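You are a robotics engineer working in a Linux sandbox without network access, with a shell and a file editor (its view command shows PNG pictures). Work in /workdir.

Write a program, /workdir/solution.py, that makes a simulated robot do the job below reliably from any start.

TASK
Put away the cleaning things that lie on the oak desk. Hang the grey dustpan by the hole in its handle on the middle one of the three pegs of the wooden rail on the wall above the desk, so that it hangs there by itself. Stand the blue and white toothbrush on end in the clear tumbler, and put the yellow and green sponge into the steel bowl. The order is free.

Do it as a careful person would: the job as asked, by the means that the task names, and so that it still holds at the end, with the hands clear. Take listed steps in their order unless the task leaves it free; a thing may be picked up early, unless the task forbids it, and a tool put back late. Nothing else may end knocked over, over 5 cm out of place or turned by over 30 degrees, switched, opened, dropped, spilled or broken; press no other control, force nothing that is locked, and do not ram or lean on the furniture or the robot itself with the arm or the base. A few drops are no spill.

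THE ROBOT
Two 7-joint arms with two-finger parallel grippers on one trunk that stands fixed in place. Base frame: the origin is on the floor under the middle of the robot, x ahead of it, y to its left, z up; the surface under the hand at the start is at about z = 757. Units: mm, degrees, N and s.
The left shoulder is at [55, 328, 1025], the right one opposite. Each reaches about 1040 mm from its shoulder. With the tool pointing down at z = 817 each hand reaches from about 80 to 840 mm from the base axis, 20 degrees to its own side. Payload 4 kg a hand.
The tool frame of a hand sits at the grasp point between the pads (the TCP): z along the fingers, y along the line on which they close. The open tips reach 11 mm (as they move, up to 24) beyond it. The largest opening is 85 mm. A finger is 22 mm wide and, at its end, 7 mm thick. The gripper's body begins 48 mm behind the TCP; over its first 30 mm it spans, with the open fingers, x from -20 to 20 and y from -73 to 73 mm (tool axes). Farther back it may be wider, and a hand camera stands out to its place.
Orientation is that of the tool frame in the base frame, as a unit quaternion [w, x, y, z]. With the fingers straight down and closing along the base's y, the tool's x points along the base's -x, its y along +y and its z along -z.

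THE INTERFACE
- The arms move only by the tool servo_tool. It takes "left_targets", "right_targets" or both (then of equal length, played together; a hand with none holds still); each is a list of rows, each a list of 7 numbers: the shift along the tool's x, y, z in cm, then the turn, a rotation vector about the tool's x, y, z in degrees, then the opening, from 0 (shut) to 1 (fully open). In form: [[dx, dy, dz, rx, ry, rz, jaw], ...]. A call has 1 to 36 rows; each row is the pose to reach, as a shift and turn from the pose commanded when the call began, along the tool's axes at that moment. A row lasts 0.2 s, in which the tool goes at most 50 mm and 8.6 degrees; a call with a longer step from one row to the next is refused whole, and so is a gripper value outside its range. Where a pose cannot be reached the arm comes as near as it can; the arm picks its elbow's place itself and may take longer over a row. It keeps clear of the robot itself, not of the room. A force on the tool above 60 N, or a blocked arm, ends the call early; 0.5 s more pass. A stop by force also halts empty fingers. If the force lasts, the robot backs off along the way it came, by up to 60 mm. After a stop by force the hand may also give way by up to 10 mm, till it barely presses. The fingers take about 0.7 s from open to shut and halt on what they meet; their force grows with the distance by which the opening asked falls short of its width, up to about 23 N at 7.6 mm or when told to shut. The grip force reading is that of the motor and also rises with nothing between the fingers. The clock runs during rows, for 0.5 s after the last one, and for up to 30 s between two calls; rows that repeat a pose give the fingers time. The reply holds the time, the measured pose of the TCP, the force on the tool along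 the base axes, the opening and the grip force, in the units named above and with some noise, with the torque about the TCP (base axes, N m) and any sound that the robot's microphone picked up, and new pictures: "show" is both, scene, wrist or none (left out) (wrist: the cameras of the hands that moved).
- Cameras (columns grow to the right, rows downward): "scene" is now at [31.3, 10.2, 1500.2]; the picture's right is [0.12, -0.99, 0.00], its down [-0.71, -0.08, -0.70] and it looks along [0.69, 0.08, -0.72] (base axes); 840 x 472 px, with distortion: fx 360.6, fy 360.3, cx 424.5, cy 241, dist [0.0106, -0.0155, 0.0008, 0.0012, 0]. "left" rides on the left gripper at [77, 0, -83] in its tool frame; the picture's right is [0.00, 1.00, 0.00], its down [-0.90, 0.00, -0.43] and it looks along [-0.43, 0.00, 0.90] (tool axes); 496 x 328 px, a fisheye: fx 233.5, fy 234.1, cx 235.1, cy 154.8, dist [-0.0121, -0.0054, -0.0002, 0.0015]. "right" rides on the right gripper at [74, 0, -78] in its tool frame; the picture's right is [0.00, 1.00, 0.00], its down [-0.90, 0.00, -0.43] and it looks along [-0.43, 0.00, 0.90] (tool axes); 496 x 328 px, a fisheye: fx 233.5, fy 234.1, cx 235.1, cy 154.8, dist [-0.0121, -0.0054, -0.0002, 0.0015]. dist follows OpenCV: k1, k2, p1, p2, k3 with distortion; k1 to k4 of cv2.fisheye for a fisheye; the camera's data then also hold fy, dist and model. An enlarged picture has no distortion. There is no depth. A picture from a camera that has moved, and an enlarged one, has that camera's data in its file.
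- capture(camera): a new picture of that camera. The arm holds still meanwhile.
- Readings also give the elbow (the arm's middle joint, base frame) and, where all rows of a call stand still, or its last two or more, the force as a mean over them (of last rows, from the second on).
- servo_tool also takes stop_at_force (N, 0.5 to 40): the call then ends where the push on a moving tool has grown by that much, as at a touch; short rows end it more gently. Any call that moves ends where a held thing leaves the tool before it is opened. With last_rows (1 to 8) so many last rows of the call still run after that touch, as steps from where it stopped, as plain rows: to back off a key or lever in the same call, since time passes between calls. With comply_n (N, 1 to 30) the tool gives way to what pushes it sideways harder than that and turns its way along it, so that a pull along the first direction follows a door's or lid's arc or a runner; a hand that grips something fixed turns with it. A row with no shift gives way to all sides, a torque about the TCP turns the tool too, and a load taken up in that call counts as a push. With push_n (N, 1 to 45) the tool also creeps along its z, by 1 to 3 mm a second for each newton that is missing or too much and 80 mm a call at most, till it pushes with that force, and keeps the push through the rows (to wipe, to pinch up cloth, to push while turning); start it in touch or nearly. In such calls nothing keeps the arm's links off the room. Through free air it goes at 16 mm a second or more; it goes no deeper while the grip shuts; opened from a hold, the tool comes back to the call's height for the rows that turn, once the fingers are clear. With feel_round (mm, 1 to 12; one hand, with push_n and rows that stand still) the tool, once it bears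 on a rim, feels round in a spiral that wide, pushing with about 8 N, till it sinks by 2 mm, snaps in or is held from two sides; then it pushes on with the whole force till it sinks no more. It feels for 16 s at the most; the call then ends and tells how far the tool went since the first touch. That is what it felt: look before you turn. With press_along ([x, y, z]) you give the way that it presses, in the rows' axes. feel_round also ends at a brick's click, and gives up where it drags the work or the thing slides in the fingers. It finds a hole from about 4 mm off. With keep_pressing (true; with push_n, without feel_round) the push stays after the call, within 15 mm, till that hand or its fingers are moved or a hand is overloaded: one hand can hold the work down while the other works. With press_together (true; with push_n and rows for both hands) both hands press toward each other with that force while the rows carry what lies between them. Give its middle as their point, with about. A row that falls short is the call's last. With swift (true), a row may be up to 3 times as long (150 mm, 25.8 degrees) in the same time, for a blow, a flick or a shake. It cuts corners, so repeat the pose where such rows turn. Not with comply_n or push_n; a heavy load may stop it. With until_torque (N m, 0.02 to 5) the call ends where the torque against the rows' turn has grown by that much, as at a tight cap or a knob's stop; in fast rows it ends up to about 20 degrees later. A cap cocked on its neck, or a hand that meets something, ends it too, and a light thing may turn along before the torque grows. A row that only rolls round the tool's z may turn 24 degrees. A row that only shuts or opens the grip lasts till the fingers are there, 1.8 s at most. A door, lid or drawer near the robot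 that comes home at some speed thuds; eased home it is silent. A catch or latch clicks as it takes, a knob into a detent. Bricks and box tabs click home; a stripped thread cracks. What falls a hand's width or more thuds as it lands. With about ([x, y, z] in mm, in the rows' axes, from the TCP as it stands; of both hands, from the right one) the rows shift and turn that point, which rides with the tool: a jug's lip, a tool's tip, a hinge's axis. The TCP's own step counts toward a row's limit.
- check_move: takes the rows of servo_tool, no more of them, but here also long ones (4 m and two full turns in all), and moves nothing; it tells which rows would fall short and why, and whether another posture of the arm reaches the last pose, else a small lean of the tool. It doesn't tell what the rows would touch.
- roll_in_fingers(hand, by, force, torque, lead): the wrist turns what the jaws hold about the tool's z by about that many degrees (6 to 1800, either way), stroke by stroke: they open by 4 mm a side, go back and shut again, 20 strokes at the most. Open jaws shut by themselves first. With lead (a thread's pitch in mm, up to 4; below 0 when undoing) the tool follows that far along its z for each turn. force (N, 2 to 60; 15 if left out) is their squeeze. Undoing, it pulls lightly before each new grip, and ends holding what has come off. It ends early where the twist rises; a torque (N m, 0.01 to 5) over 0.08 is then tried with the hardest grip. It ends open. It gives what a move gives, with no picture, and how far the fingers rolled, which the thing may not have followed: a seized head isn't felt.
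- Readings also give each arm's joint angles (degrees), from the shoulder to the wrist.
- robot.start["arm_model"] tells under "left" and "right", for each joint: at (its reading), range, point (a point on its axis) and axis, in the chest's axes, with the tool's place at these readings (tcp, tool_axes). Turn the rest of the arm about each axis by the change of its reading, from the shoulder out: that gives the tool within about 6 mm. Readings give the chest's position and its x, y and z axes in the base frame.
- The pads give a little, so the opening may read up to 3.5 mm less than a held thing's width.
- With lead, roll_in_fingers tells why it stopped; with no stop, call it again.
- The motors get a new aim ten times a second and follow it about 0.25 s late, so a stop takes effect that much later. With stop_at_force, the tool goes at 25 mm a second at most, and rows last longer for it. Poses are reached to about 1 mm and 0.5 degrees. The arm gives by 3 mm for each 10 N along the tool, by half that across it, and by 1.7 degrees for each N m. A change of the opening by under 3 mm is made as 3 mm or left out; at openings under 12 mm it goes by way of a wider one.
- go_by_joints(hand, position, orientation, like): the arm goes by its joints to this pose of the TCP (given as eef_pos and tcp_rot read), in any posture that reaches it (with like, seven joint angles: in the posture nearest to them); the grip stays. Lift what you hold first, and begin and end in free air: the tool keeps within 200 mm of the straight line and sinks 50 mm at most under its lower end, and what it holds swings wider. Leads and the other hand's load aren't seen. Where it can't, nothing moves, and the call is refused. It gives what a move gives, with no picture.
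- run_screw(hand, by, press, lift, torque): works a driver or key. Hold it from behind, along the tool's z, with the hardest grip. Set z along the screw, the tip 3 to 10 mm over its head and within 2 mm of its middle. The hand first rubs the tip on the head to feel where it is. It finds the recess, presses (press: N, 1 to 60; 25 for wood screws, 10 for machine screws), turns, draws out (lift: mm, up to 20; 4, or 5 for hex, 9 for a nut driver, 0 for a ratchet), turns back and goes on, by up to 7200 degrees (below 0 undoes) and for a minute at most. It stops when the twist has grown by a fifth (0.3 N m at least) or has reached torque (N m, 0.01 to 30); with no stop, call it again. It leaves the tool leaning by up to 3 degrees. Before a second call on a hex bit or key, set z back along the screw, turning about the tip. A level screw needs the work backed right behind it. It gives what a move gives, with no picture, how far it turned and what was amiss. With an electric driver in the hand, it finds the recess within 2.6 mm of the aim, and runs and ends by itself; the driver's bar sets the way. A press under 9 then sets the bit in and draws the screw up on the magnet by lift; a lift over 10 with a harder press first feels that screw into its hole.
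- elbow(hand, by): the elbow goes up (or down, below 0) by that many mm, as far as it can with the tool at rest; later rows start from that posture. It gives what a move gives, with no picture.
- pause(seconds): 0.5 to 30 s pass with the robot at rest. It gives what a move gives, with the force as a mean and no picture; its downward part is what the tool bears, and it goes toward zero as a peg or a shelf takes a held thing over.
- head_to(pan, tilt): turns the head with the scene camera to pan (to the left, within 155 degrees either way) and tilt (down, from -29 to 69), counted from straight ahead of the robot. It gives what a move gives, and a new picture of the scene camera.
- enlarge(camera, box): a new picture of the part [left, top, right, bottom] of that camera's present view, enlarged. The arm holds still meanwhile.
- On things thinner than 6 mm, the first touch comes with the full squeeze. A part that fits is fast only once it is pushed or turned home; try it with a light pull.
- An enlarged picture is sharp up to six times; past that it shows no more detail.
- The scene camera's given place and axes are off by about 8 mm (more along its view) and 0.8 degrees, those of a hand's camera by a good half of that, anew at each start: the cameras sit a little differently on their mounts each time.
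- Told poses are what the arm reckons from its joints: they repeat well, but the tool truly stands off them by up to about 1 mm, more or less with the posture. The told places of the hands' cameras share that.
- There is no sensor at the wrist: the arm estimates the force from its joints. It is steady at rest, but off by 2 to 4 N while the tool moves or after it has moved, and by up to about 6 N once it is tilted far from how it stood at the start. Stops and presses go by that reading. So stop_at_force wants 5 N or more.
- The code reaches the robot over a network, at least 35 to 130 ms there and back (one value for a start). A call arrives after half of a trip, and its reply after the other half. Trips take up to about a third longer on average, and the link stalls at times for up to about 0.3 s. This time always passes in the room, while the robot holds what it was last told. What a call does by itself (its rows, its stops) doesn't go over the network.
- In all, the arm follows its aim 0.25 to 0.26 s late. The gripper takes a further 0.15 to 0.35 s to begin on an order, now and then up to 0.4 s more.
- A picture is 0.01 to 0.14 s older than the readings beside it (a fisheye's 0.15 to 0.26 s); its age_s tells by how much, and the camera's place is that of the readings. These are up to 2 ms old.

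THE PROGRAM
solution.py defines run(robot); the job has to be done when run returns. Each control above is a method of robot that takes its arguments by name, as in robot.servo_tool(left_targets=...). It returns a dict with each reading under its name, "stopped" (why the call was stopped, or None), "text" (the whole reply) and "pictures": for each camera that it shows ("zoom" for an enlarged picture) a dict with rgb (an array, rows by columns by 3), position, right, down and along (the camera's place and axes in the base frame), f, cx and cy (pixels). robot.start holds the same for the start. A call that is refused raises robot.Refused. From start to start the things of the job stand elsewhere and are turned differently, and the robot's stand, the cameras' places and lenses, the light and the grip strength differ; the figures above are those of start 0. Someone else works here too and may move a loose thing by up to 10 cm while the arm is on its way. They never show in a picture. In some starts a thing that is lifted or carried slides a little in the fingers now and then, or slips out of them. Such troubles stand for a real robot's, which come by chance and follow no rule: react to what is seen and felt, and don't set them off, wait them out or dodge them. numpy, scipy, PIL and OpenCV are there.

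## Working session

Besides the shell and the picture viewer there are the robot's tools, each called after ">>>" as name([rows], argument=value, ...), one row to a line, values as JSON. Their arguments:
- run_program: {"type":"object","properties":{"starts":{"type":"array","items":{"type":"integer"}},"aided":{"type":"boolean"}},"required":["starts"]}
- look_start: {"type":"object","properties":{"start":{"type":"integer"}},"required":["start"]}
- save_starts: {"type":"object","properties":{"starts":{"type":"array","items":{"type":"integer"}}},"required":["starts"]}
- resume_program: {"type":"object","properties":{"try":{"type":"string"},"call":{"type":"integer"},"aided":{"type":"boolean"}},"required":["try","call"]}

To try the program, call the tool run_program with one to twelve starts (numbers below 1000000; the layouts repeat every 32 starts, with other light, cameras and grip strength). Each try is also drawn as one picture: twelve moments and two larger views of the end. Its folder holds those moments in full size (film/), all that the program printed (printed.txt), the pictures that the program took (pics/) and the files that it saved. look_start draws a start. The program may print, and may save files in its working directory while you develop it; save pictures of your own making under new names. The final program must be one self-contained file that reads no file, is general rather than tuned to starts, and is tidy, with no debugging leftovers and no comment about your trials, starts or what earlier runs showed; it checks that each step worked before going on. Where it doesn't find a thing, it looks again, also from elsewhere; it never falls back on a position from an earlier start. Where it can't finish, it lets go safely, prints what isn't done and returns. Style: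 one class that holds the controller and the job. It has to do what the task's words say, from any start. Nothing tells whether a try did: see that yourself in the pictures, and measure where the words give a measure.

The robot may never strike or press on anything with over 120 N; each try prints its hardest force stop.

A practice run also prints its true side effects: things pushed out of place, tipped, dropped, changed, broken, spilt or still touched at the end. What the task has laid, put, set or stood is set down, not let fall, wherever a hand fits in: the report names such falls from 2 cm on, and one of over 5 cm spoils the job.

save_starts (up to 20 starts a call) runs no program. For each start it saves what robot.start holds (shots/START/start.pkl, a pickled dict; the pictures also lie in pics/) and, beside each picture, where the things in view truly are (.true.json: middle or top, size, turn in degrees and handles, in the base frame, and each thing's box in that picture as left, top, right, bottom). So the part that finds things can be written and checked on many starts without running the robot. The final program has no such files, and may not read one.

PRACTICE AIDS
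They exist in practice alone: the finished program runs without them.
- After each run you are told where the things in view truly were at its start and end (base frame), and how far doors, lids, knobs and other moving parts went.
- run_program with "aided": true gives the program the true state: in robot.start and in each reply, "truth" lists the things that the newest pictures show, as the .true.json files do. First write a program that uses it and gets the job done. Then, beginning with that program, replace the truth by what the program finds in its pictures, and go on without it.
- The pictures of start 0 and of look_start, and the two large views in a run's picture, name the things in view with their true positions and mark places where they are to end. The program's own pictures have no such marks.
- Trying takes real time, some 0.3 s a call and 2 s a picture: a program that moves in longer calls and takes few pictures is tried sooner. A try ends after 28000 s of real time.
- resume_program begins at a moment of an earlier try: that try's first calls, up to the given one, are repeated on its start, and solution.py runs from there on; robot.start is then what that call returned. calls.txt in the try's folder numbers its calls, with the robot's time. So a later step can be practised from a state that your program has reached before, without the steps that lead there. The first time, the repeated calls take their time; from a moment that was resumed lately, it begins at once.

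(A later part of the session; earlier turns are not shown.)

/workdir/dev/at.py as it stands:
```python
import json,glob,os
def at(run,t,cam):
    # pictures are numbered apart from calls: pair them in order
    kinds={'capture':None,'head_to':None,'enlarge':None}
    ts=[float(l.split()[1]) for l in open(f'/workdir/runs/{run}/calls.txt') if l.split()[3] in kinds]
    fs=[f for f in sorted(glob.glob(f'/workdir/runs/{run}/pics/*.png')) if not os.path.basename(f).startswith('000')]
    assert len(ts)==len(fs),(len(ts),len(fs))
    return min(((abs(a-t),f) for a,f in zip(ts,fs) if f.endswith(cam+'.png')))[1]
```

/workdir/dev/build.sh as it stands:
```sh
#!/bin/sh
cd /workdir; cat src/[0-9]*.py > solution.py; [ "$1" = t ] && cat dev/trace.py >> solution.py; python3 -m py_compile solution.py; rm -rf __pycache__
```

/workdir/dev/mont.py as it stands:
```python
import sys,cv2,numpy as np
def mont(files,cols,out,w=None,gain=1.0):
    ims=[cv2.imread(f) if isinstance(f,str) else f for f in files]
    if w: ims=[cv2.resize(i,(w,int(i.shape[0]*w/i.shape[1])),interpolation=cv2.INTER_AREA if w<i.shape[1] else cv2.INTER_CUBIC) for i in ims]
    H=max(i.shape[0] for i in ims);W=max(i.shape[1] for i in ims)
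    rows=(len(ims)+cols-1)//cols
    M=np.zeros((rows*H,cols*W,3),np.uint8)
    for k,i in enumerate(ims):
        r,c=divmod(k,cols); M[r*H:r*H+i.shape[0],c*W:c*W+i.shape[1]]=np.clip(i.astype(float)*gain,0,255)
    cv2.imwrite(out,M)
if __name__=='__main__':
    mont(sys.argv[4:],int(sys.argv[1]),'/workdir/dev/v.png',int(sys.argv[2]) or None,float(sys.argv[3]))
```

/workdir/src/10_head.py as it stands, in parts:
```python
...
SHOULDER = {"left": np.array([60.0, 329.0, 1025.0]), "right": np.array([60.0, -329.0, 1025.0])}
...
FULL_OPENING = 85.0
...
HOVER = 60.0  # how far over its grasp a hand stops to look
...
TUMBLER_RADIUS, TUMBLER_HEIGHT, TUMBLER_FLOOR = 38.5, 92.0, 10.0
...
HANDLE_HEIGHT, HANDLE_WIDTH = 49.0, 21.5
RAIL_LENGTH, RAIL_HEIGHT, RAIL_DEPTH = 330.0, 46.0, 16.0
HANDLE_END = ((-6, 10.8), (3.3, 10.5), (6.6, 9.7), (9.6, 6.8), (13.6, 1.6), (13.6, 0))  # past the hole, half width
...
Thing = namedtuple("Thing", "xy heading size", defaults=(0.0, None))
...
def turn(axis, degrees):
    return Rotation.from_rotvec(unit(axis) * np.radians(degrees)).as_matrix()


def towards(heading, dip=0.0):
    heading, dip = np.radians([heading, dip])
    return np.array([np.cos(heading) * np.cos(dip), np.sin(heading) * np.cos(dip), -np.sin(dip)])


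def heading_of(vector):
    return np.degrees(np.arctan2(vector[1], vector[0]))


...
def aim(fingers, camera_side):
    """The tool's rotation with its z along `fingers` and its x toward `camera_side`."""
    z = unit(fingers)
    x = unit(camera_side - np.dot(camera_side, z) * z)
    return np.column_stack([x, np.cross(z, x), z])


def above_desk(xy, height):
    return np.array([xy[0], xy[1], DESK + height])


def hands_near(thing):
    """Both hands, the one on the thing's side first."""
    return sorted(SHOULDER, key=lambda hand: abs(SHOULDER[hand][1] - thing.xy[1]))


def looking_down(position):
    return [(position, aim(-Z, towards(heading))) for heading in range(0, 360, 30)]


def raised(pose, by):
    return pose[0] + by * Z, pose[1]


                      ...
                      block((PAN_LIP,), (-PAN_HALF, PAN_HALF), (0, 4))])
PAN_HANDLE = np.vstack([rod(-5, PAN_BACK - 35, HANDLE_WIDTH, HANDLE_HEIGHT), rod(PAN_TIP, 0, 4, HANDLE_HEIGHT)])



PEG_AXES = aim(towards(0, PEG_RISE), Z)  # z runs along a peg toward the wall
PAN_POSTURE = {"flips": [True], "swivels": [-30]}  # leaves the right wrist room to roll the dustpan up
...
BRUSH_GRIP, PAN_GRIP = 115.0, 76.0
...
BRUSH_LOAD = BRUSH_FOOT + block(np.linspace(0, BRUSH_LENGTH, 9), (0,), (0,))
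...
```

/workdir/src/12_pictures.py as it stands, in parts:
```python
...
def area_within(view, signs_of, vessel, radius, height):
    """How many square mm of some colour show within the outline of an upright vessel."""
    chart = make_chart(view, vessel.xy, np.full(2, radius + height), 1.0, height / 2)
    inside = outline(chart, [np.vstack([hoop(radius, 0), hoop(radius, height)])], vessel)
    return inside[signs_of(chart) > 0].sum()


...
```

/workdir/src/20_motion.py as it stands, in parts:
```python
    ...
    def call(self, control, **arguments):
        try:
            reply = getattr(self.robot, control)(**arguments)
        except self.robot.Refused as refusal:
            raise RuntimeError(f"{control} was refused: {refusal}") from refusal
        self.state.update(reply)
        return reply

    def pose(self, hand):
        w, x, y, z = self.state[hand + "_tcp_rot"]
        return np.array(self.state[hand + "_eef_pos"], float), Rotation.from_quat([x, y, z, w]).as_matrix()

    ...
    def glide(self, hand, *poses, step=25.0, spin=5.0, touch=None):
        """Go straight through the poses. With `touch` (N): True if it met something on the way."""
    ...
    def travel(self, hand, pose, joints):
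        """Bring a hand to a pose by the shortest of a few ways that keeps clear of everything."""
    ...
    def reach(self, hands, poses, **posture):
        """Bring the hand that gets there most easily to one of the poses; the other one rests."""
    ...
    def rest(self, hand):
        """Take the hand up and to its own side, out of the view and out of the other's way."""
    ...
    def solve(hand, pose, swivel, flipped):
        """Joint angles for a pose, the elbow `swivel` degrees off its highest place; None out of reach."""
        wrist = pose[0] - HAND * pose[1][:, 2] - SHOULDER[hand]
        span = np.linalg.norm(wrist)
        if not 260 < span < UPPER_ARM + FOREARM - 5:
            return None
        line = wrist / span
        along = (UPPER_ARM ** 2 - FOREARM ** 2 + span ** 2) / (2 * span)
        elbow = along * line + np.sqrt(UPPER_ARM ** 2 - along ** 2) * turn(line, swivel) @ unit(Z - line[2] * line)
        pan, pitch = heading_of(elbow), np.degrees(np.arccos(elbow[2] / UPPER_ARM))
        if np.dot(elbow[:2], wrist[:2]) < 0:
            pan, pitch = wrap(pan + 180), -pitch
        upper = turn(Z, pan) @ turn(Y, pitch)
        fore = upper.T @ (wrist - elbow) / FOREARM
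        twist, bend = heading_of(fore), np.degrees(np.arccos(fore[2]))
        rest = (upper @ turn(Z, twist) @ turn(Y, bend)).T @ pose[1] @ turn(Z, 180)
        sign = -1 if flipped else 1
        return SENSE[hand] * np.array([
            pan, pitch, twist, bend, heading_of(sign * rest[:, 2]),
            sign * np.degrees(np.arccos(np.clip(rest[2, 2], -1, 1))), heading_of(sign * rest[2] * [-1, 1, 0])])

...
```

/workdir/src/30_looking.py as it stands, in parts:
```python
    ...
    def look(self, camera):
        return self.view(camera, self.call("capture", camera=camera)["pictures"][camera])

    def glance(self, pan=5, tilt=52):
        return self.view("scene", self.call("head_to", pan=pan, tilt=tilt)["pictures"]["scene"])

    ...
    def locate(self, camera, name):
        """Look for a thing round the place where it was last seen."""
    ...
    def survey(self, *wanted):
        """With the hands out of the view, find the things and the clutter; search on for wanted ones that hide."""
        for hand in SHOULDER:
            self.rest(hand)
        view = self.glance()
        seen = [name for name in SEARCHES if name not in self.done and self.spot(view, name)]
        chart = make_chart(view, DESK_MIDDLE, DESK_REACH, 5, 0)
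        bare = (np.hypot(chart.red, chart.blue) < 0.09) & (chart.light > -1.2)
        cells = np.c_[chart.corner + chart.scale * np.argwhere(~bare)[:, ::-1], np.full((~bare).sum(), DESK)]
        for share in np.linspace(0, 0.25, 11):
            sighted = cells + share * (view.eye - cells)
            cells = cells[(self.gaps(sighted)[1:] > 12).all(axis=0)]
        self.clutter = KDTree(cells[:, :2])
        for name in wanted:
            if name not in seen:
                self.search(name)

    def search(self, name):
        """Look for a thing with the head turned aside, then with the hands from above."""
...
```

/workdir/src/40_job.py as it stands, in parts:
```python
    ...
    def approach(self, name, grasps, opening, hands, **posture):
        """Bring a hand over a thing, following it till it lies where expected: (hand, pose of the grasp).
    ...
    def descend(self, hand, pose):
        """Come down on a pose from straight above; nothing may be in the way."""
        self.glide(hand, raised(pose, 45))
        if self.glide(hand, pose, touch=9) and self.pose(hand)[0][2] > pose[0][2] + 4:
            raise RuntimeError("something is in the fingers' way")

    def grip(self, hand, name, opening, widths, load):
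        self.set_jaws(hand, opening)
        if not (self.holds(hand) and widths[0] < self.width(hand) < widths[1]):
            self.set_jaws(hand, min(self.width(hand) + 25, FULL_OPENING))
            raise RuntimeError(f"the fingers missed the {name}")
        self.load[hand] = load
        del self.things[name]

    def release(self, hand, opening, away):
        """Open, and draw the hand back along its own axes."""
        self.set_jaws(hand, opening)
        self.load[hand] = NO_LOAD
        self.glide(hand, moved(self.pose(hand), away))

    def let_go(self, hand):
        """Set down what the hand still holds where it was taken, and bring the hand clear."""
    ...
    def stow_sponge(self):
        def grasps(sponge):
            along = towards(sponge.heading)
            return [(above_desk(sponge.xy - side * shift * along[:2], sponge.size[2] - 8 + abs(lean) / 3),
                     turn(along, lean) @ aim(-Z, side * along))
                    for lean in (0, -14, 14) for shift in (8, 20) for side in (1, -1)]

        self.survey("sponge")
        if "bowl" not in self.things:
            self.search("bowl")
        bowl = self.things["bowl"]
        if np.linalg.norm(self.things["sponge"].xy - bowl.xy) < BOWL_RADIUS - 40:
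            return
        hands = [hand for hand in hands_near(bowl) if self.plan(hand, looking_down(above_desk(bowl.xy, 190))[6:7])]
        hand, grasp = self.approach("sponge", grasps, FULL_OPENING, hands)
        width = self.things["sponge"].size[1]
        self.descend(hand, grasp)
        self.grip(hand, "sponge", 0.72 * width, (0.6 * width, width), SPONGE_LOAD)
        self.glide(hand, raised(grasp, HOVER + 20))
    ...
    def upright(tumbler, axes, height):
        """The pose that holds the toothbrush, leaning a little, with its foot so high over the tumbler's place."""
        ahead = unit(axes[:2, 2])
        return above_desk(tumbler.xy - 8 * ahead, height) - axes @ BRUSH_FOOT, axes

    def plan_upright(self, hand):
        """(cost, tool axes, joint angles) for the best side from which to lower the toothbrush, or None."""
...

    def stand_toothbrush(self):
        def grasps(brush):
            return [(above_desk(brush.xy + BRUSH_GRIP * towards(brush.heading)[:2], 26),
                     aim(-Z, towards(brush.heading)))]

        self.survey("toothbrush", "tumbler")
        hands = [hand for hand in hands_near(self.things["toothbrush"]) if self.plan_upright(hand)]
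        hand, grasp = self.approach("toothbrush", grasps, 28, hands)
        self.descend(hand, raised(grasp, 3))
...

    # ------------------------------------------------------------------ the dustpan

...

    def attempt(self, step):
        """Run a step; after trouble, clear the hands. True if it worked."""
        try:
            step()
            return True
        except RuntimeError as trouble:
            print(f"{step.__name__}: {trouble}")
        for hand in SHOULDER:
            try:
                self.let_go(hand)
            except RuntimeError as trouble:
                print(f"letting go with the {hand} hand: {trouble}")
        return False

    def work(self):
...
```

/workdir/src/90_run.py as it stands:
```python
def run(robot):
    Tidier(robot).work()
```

```bash
cd /workdir; awk '$2>108 && $2<135' runs/014_start13/calls.txt | tr '\n' ';'; ls runs/014_start13/film; python3 - <<'EOF'
import sys,glob; sys.path.insert(0,'dev')
from at import at
import subprocess
fs=[at('014_start13',135,'scene'),at('014_start13',160,'scene'),at('019_start23',236,'left'),at('019_start21',203,'left'),at('019_start23',250,'scene'),at('019_start21',250,'scene')]
subprocess.run(['python3','dev/mont.py','2','700','1.2']+fs)
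EOF
```

```text
56 109.8 s servo_tool;57 111.6 s servo_tool;58 111.7 s enlarge;59 117.2 s servo_tool;60 121.0 s servo_tool;61 122.2 s servo_tool;62 125.3 s go_by_joints;63 128.6 s go_by_joints;64 130.2 s servo_tool;65 131.2 s head_to;00_0s.png
01_18s.png
02_32s.png
03_57s.png
04_78s.png
05_101s.png
06_140s.png
07_170s.png
08_218s.png
09_270s.png
10_315s.png
11_344s.png
```

View /workdir/dev/v.png

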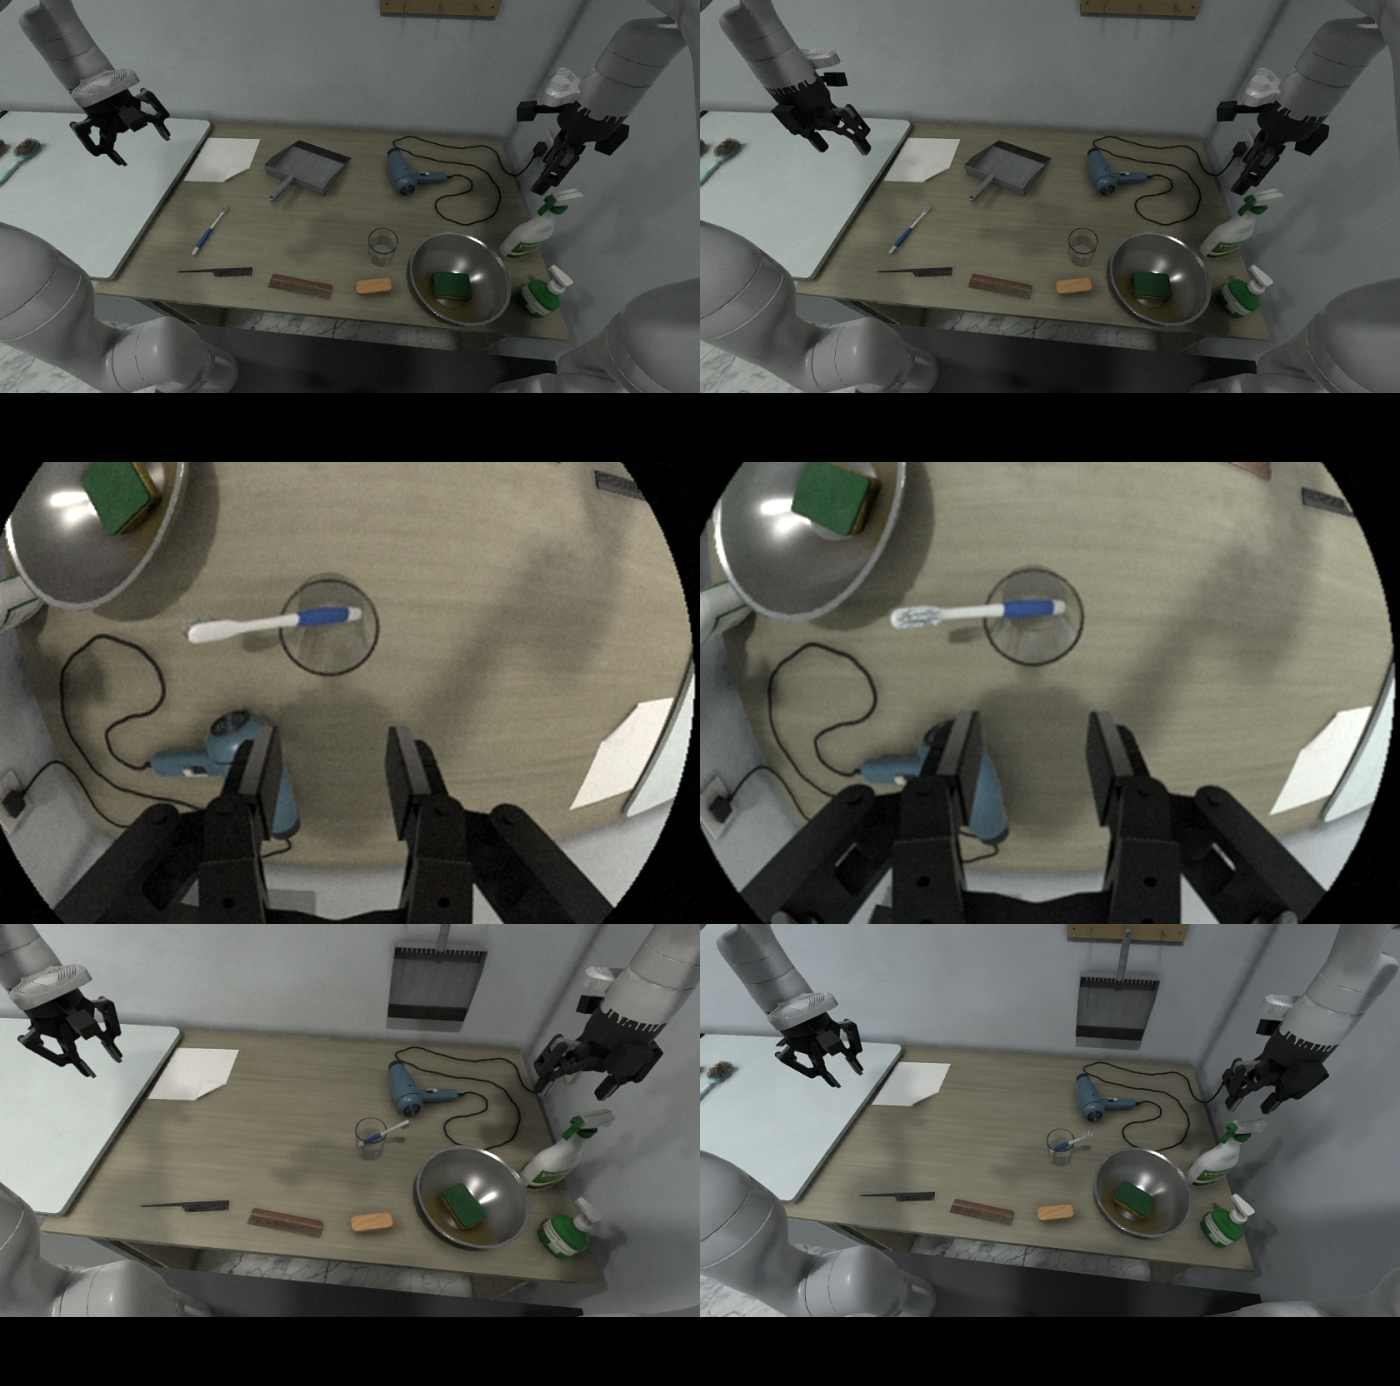

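```bash
cd /workdir; cat > dev/holes.py <<'EOF'
import sys,glob,re
for d in sorted(glob.glob('/workdir/runs/%s_start*'%sys.argv[1])):
    out=[]; on=False
    for l in open(d+'/trace.txt'):
        if 'grip r' in l and 'w2' in l: on=True; out.append('|')
        if 'release r' in l: on=False
        if on and ' hole ' in l:
            v=re.findall(r'-?\d+\.?\d*',l); out.append('%s(%.0f %.0f %.0f)'%(v[1][1:],*map(float,v[2:5])))
    print(d.split('start')[-1],*out)
EOF
python3 dev/holes.py 019; python3 dev/holes.py 014
```

```text
14 | .43(76 -0 -1) .92(77 -0 -1) .97(77 -1 -1)
15 | .42(77 0 -2) .93(76 1 -2) .97(75 1 -3)
17 | .42(76 2 1) .90(75 -0 1) .98(75 -0 -0)
18 | .40(76 1 0) .98(77 2 -0) .96(77 2 -1)
19 | .41(75 -0 -2) .95(74 -1 -4) .98(74 -1 -5)
20 | .42(78 0 2) .85(79 -2 2) .98(78 -2 2)
21 | .42(75 1 0) .98(75 -1 -2) .98(75 -1 -1)
22 | .42(77 -0 0) .99(76 -1 3) .97(76 -1 3)
23 | .41(76 -0 -1) .70(71 -0 6) .99(71 -1 6) .98(71 -1 6)
24 | .41(76 0 -1) .99(76 -1 -1) .98(75 -1 -2)
25 | .40(77 -0 1) .94(76 2 -1) .98(76 1 -2)
27 | .45(75 0 -1) .67(74 3 -3) .81(74 3 -2) .97(74 2 -2)
10 | .43(75 0 -0) .59(70 1 -2) .90(70 0 -3) .00(70 1 -2)
11 | .42(77 1 1) .60(69 -1 3) .90(69 -1 3) .99(69 -1 2)
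13 | .41(76 -0 2) .35(0 0 5) .31(-1 -0 -0) | .42(76 -1 2) .70(70 -2 4) .99(70 -2 4) .98(70 -2 3)
3 | .44(75 -0 1) .70(75 2 3) .72(74 3 -0) .79(74 3 -0) .98(74 2 0)
4 | .40(77 1 1) .98(76 -1 -0) .97(76 -1 -1)
5 | .42(76 -1 -2) .62(70 0 3) .92(70 -0 0) .99(70 -0 0)
8 | .31(70 1 -0) .47(62 3 17) .90(62 3 2) .98(61 2 2)
9 | .41(75 0 -1) .95(75 -1 -0) .98(75 -2 -0)
```

```bash
cd /workdir; grep -n -E "release|tooth" runs/019_start21/trace.txt | tr -s ' '; awk '$2>145 && $2<170' runs/019_start21/calls.txt | tr '\n' ';'; sed -i 's/tumbler.xy - 8 \* ahead/tumbler.xy + 3 * ahead/' src/40_job.py; dev/build.sh t
```

```text
6: 43.4 release r [ 353. -168. 787.8] w 44.8
14: 94.0 release l [498.9 190.6 805.3] w 21.6
23:144.0 release r [ 923.9 -100.9 1148.1] w 21.6
25:170.7 tooth h 0.85 [334.8 507.8] 17.3
28:196.9 release l [479.1 29.5 887.3] w 10.4
67 145.4 s servo_tool;68 147.1 s servo_tool;69 149.7 s pause;70 149.7 s enlarge;71 152.6 s go_by_joints;72 158.2 s go_by_joints;73 159.2 s head_to;74 161.9 s servo_tool;
```

>>> resume_program(try="019_start21", call=72)

```text
start 21: the program ran to its end; ended at 246 s after 40 calls; force stops 0; side effects: none; picture: runs/020_start21/film.png
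truly, at the start (base frame, mm): dustpan middle [642.0, 250.0, 789.0], turned 0.0 degrees; middle peg top [932.0, -100.0, 1226.0], turned -90.0 degrees; toothbrush middle [423.0, 535.0, 765.0], turned 18.0 degrees; tumbler middle [478.0, 36.0, 803.0], turned 178.0 degrees; sponge middle [410.0, 204.0, 773.0]; steel mixing bowl middle [350.0, -180.0, 807.0], turned -90.0 degrees; surface spray bottle trigger middle [437.0, -351.0, 982.0], turned to -0.0 degrees (shut 0.0, open 20.0); soap dispenser pump middle [299.0, -375.0, 915.0], slid to -0.0 (shut 0.0, open 13.0); surface spray bottle middle [450.0, -385.0, 892.0], turned -70.0 degrees; soap dispenser middle [290.0, -380.0, 825.0], turned -150.0 degrees; tail comb middle [295.0, 480.0, 759.0], turned -82.0 degrees; comb middle [280.0, 230.0, 759.0], turned -96.0 degrees
truly, at the end (base frame, mm): dustpan middle [922.0, -100.0, 1064.0], turned 179.0 degrees; middle peg top [932.0, -100.0, 1226.0], turned -90.0 degrees; toothbrush middle [472.0, 12.0, 847.0], turned -102.0 degrees; tumbler middle [478.0, 36.0, 803.0], turned 179.0 degrees; sponge middle [350.0, -176.0, 779.0]; steel mixing bowl middle [350.0, -180.0, 807.0], turned -90.0 degrees; surface spray bottle trigger middle [437.0, -351.0, 982.0], turned to -0.0 degrees (shut 0.0, open 20.0); soap dispenser pump middle [299.0, -375.0, 915.0], slid to -0.0 (shut 0.0, open 13.0); surface spray bottle middle [450.0, -385.0, 892.0], turned -70.0 degrees; soap dispenser middle [290.0, -380.0, 825.0], turned -150.0 degrees; tail comb middle [295.0, 480.0, 759.0], turned -82.0 degrees
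truly, parts that move: surface spray bottle trigger turns from 0 (shut) to 20 (open) degrees: -0 at the start, -0 to -0 on the way, -0 at the end; soap dispenser pump slides from 0 (shut) to 13 (open) mm: -0 at the start, -0 to -0 on the way, -0 at the end; hair dryer switch slides from 0 (shut) to 20 (open) mm: -0 at the start, -0 to -0 on the way, -0 at the end
All three things are put away.
```

```bash
cd /workdir; sed -i 's/tumbler.xy + 3 \* ahead/tumbler.xy - 8 * ahead/' src/40_job.py; python3 - <<'EOF'
def sub(p,a,b):
    s=open(p).read(); assert s.count(a)==1,(p,a,s.count(a)); open(p,'w').write(s.replace(a,b))
m='src/20_motion.py'; j='src/40_job.py'; h='src/10_head.py'; p='src/12_pictures.py'; l='src/30_looking.py'
s=open(j).read()
a=s.index('    def stand_toothbrush(self):'); b=s.index('    # ------------------------------------------------------------------ the dustpan')
s=s[:a]+'''    def toothbrush_stands(self):
        """Do the head, and then a hand from above, see the toothbrush's blue inside the tumbler?"""
        def shows(view):
            return area_within(view, blueness, tumbler, TUMBLER_RADIUS, TUMBLER_HEIGHT) > 80

        tumbler = self.things["tumbler"]
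        return shows(self.glance()) and shows(self.look(self.reach(SHOULDER, looking_down(above_desk(tumbler.xy, 260)))))

    def take_toothbrush(self):
        """Pinch the toothbrush's neck with the finger tips on the desk, and lift it: the hand that holds it."""
        def grasps(brush):
            return [(above_desk(brush.xy + BRUSH_GRIP * towards(brush.heading)[:2], 26),
                     aim(-Z, towards(brush.heading)))]

        hands = [hand for hand in hands_near(self.things["toothbrush"]) if self.plan_upright(hand)]
        hand, grasp = self.approach("toothbrush", grasps, 28, hands)
        self.descend(hand, raised(grasp, 3))
        self.call("servo_tool", **{hand + "_targets": [[0, 0, 0, 0, 0, 0, 28 / FULL_OPENING]] * 6}, push_n=6)
        self.grip(hand, "toothbrush", 0, (7, 17), BRUSH_LOAD)
        self.glide(hand, raised(grasp, HOVER), step=15)
        return hand

    def stand_toothbrush(self):
        if "toothbrush" not in self.survey("tumbler"):
            if self.toothbrush_stands():
                return
            self.survey("toothbrush")
        hand = self.take_toothbrush()
        plan = self.plan_upright(hand)
        if not plan:
            raise RuntimeError("the hand can't get at the tumbler")
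        _, axes, joints = plan
        self.travel(hand, self.upright(self.things["tumbler"], axes, 120), joints)
        tumbler = self.locate("scene", "tumbler")
        over, inside, floor = (self.upright(tumbler, axes, height) for height in (120, 105, TUMBLER_FLOOR - 6))
        self.glide(hand, over, inside)
        self.glide(hand, floor, touch=5)
        if self.pose(hand)[0][2] > floor[0][2] + 40:
            self.glide(hand, over)
            raise RuntimeError("the toothbrush met something above the tumbler's floor")
        self.release(hand, 40, (30, 0, -70))
        self.things["standing toothbrush"] = Thing(tumbler.xy, heading_of(axes[:, 2]))
        self.rest(hand)
        if not self.toothbrush_stands():
            del self.things["standing toothbrush"]
            raise RuntimeError("the toothbrush isn't in the tumbler")

'''+s[b:]
open(j,'w').write(s)
sub(l,'''        """With the hands out of the view, find the things and the clutter; search on for wanted ones that hide."""''','''        """With the hands out of the view, find the things and the clutter, and tell which things were seen.

        Wanted ones that don't show are searched for from elsewhere.
        """''')
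sub(l,'''            if name not in seen:
                self.search(name)
''','''            if name not in seen:
                self.search(name)
        return seen
''')
sub(j,'''        self.survey("sponge")
        if "bowl" not in self.things:
            self.search("bowl")
''','''        self.survey("sponge", "bowl")
''')
sub(j,'''    def attempt(self, step):
        """Run a step; after trouble, clear the hands. True if it worked."""
        try:
            step()
            return True
        except RuntimeError as trouble:
            print(f"{step.__name__}: {trouble}")
        for hand in SHOULDER:
            try:
                self.let_go(hand)
            except RuntimeError as trouble:
                print(f"letting go with the {hand} hand: {trouble}")
        return False
''','''    def clear_hands(self):
        for hand in SHOULDER:
            for _ in range(2):
                try:
                    self.let_go(hand)
                    break
                except RuntimeError as trouble:
                    print(f"letting go with the {hand} hand: {trouble}")

    def attempt(self, step):
        """Run a step; after trouble, clear the hands. True if it worked."""
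        try:
            step()
            return True
        except RuntimeError as trouble:
            print(f"{step.__name__}: {trouble}")
        self.clear_hands()
        return False
''')
sub(j,'''        for hand in SHOULDER:
            self.attempt(lambda: self.rest(hand))
''','''        self.clear_hands()
''')
sub(m,'twist, bend = heading_of(fore)','twist, flex = heading_of(fore)')
sub(m,'turn(Z, twist) @ turn(Y, bend))','turn(Z, twist) @ turn(Y, flex))')
sub(m,'pan, pitch, twist, bend, heading_of','pan, pitch, twist, flex, heading_of')
sub(h,'RAIL_LENGTH, RAIL_HEIGHT, RAIL_DEPTH = 330.0, 46.0, 16.0','RAIL_LENGTH, RAIL_HEIGHT = 330.0, 46.0')
sub(h,'''HANDLE_HEIGHT)])



PEG_AXES''','''HANDLE_HEIGHT)])

PEG_AXES''')
EOF
dev/build.sh; python3 - <<'EOF'
import re,collections
s=open('/workdir/solution.py').read()
c=collections.Counter(re.findall(r'[A-Za-z_]\w*',s))
print([n for n in set(re.findall(r'def (\w+)',s))|set(re.findall(r'\b[A-Z_]{3,}\b',s)) if c[n]<2])
print([(i+1,len(l)) for i,l in enumerate(s.split('\n')) if len(l)>120], s.count('\n\n\n\n'))
EOF
python3 -m pyflakes solution.py 2>&1 | head -3; python3 -m pycodestyle --max-line-length=120 solution.py 2>&1 | head
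```

```text
['CHAIN_APPROX_NONE', 'RETR_EXTERNAL', 'run', 'INTER_LINEAR', 'ZYZ', 'MORPH_CLOSE', '__init__', 'BORDER_CONSTANT', 'TCP']
[(981, 121)] 1
python3.13: No module named pyflakes
python3.13: No module named pycodestyle
```

```bash
cd /workdir; python3 - <<'EOF'
def sub(p,a,b):
    s=open(p).read(); assert s.count(a)==1,(p,a,s.count(a)); open(p,'w').write(s.replace(a,b))
j='src/40_job.py'
sub(j,'''        return shows(self.glance()) and shows(self.look(self.reach(SHOULDER, looking_down(above_desk(tumbler.xy, 260)))))
''','''        if not shows(self.glance()):
            return False
        hand = self.reach(SHOULDER, looking_down(above_desk(tumbler.xy, 260)))
        return shows(self.look(hand))
''')
import re
s=open('src/12_pictures.py').read(); open('src/12_pictures.py','w').write(s.rstrip('\n')+'\n\n\n')
s=open('src/13_wall.py').read(); open('src/13_wall.py','w').write(s.lstrip('\n'))
EOF
dev/build.sh; grep -c '' solution.py; python3 -c "
s=open('/workdir/solution.py').read(); print(s.count('\n\n\n\n'))"; cd dev; python3 mock.py 3 5 12 | cut -c1-150; cd ..; dev/build.sh t
```

```text
1193
0
3 Traceback (most recent call last):
  File "/workdir/dev/mock.py", line 56, in <module>
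    b=Bot(k); j=J(b); j.setup(k); print(k,end=' '); j.work(); print('   t%.0f'%b.t,getattr(j,'up',None),*b.log,flush=True)
                                                    ~~~~~~^^
  File "sol", line 1185, in work
  File "sol", line 1172, in attempt
  File "sol", line 1000, in stand_toothbrush
TypeError: argument of type 'NoneType' is not iterable
```

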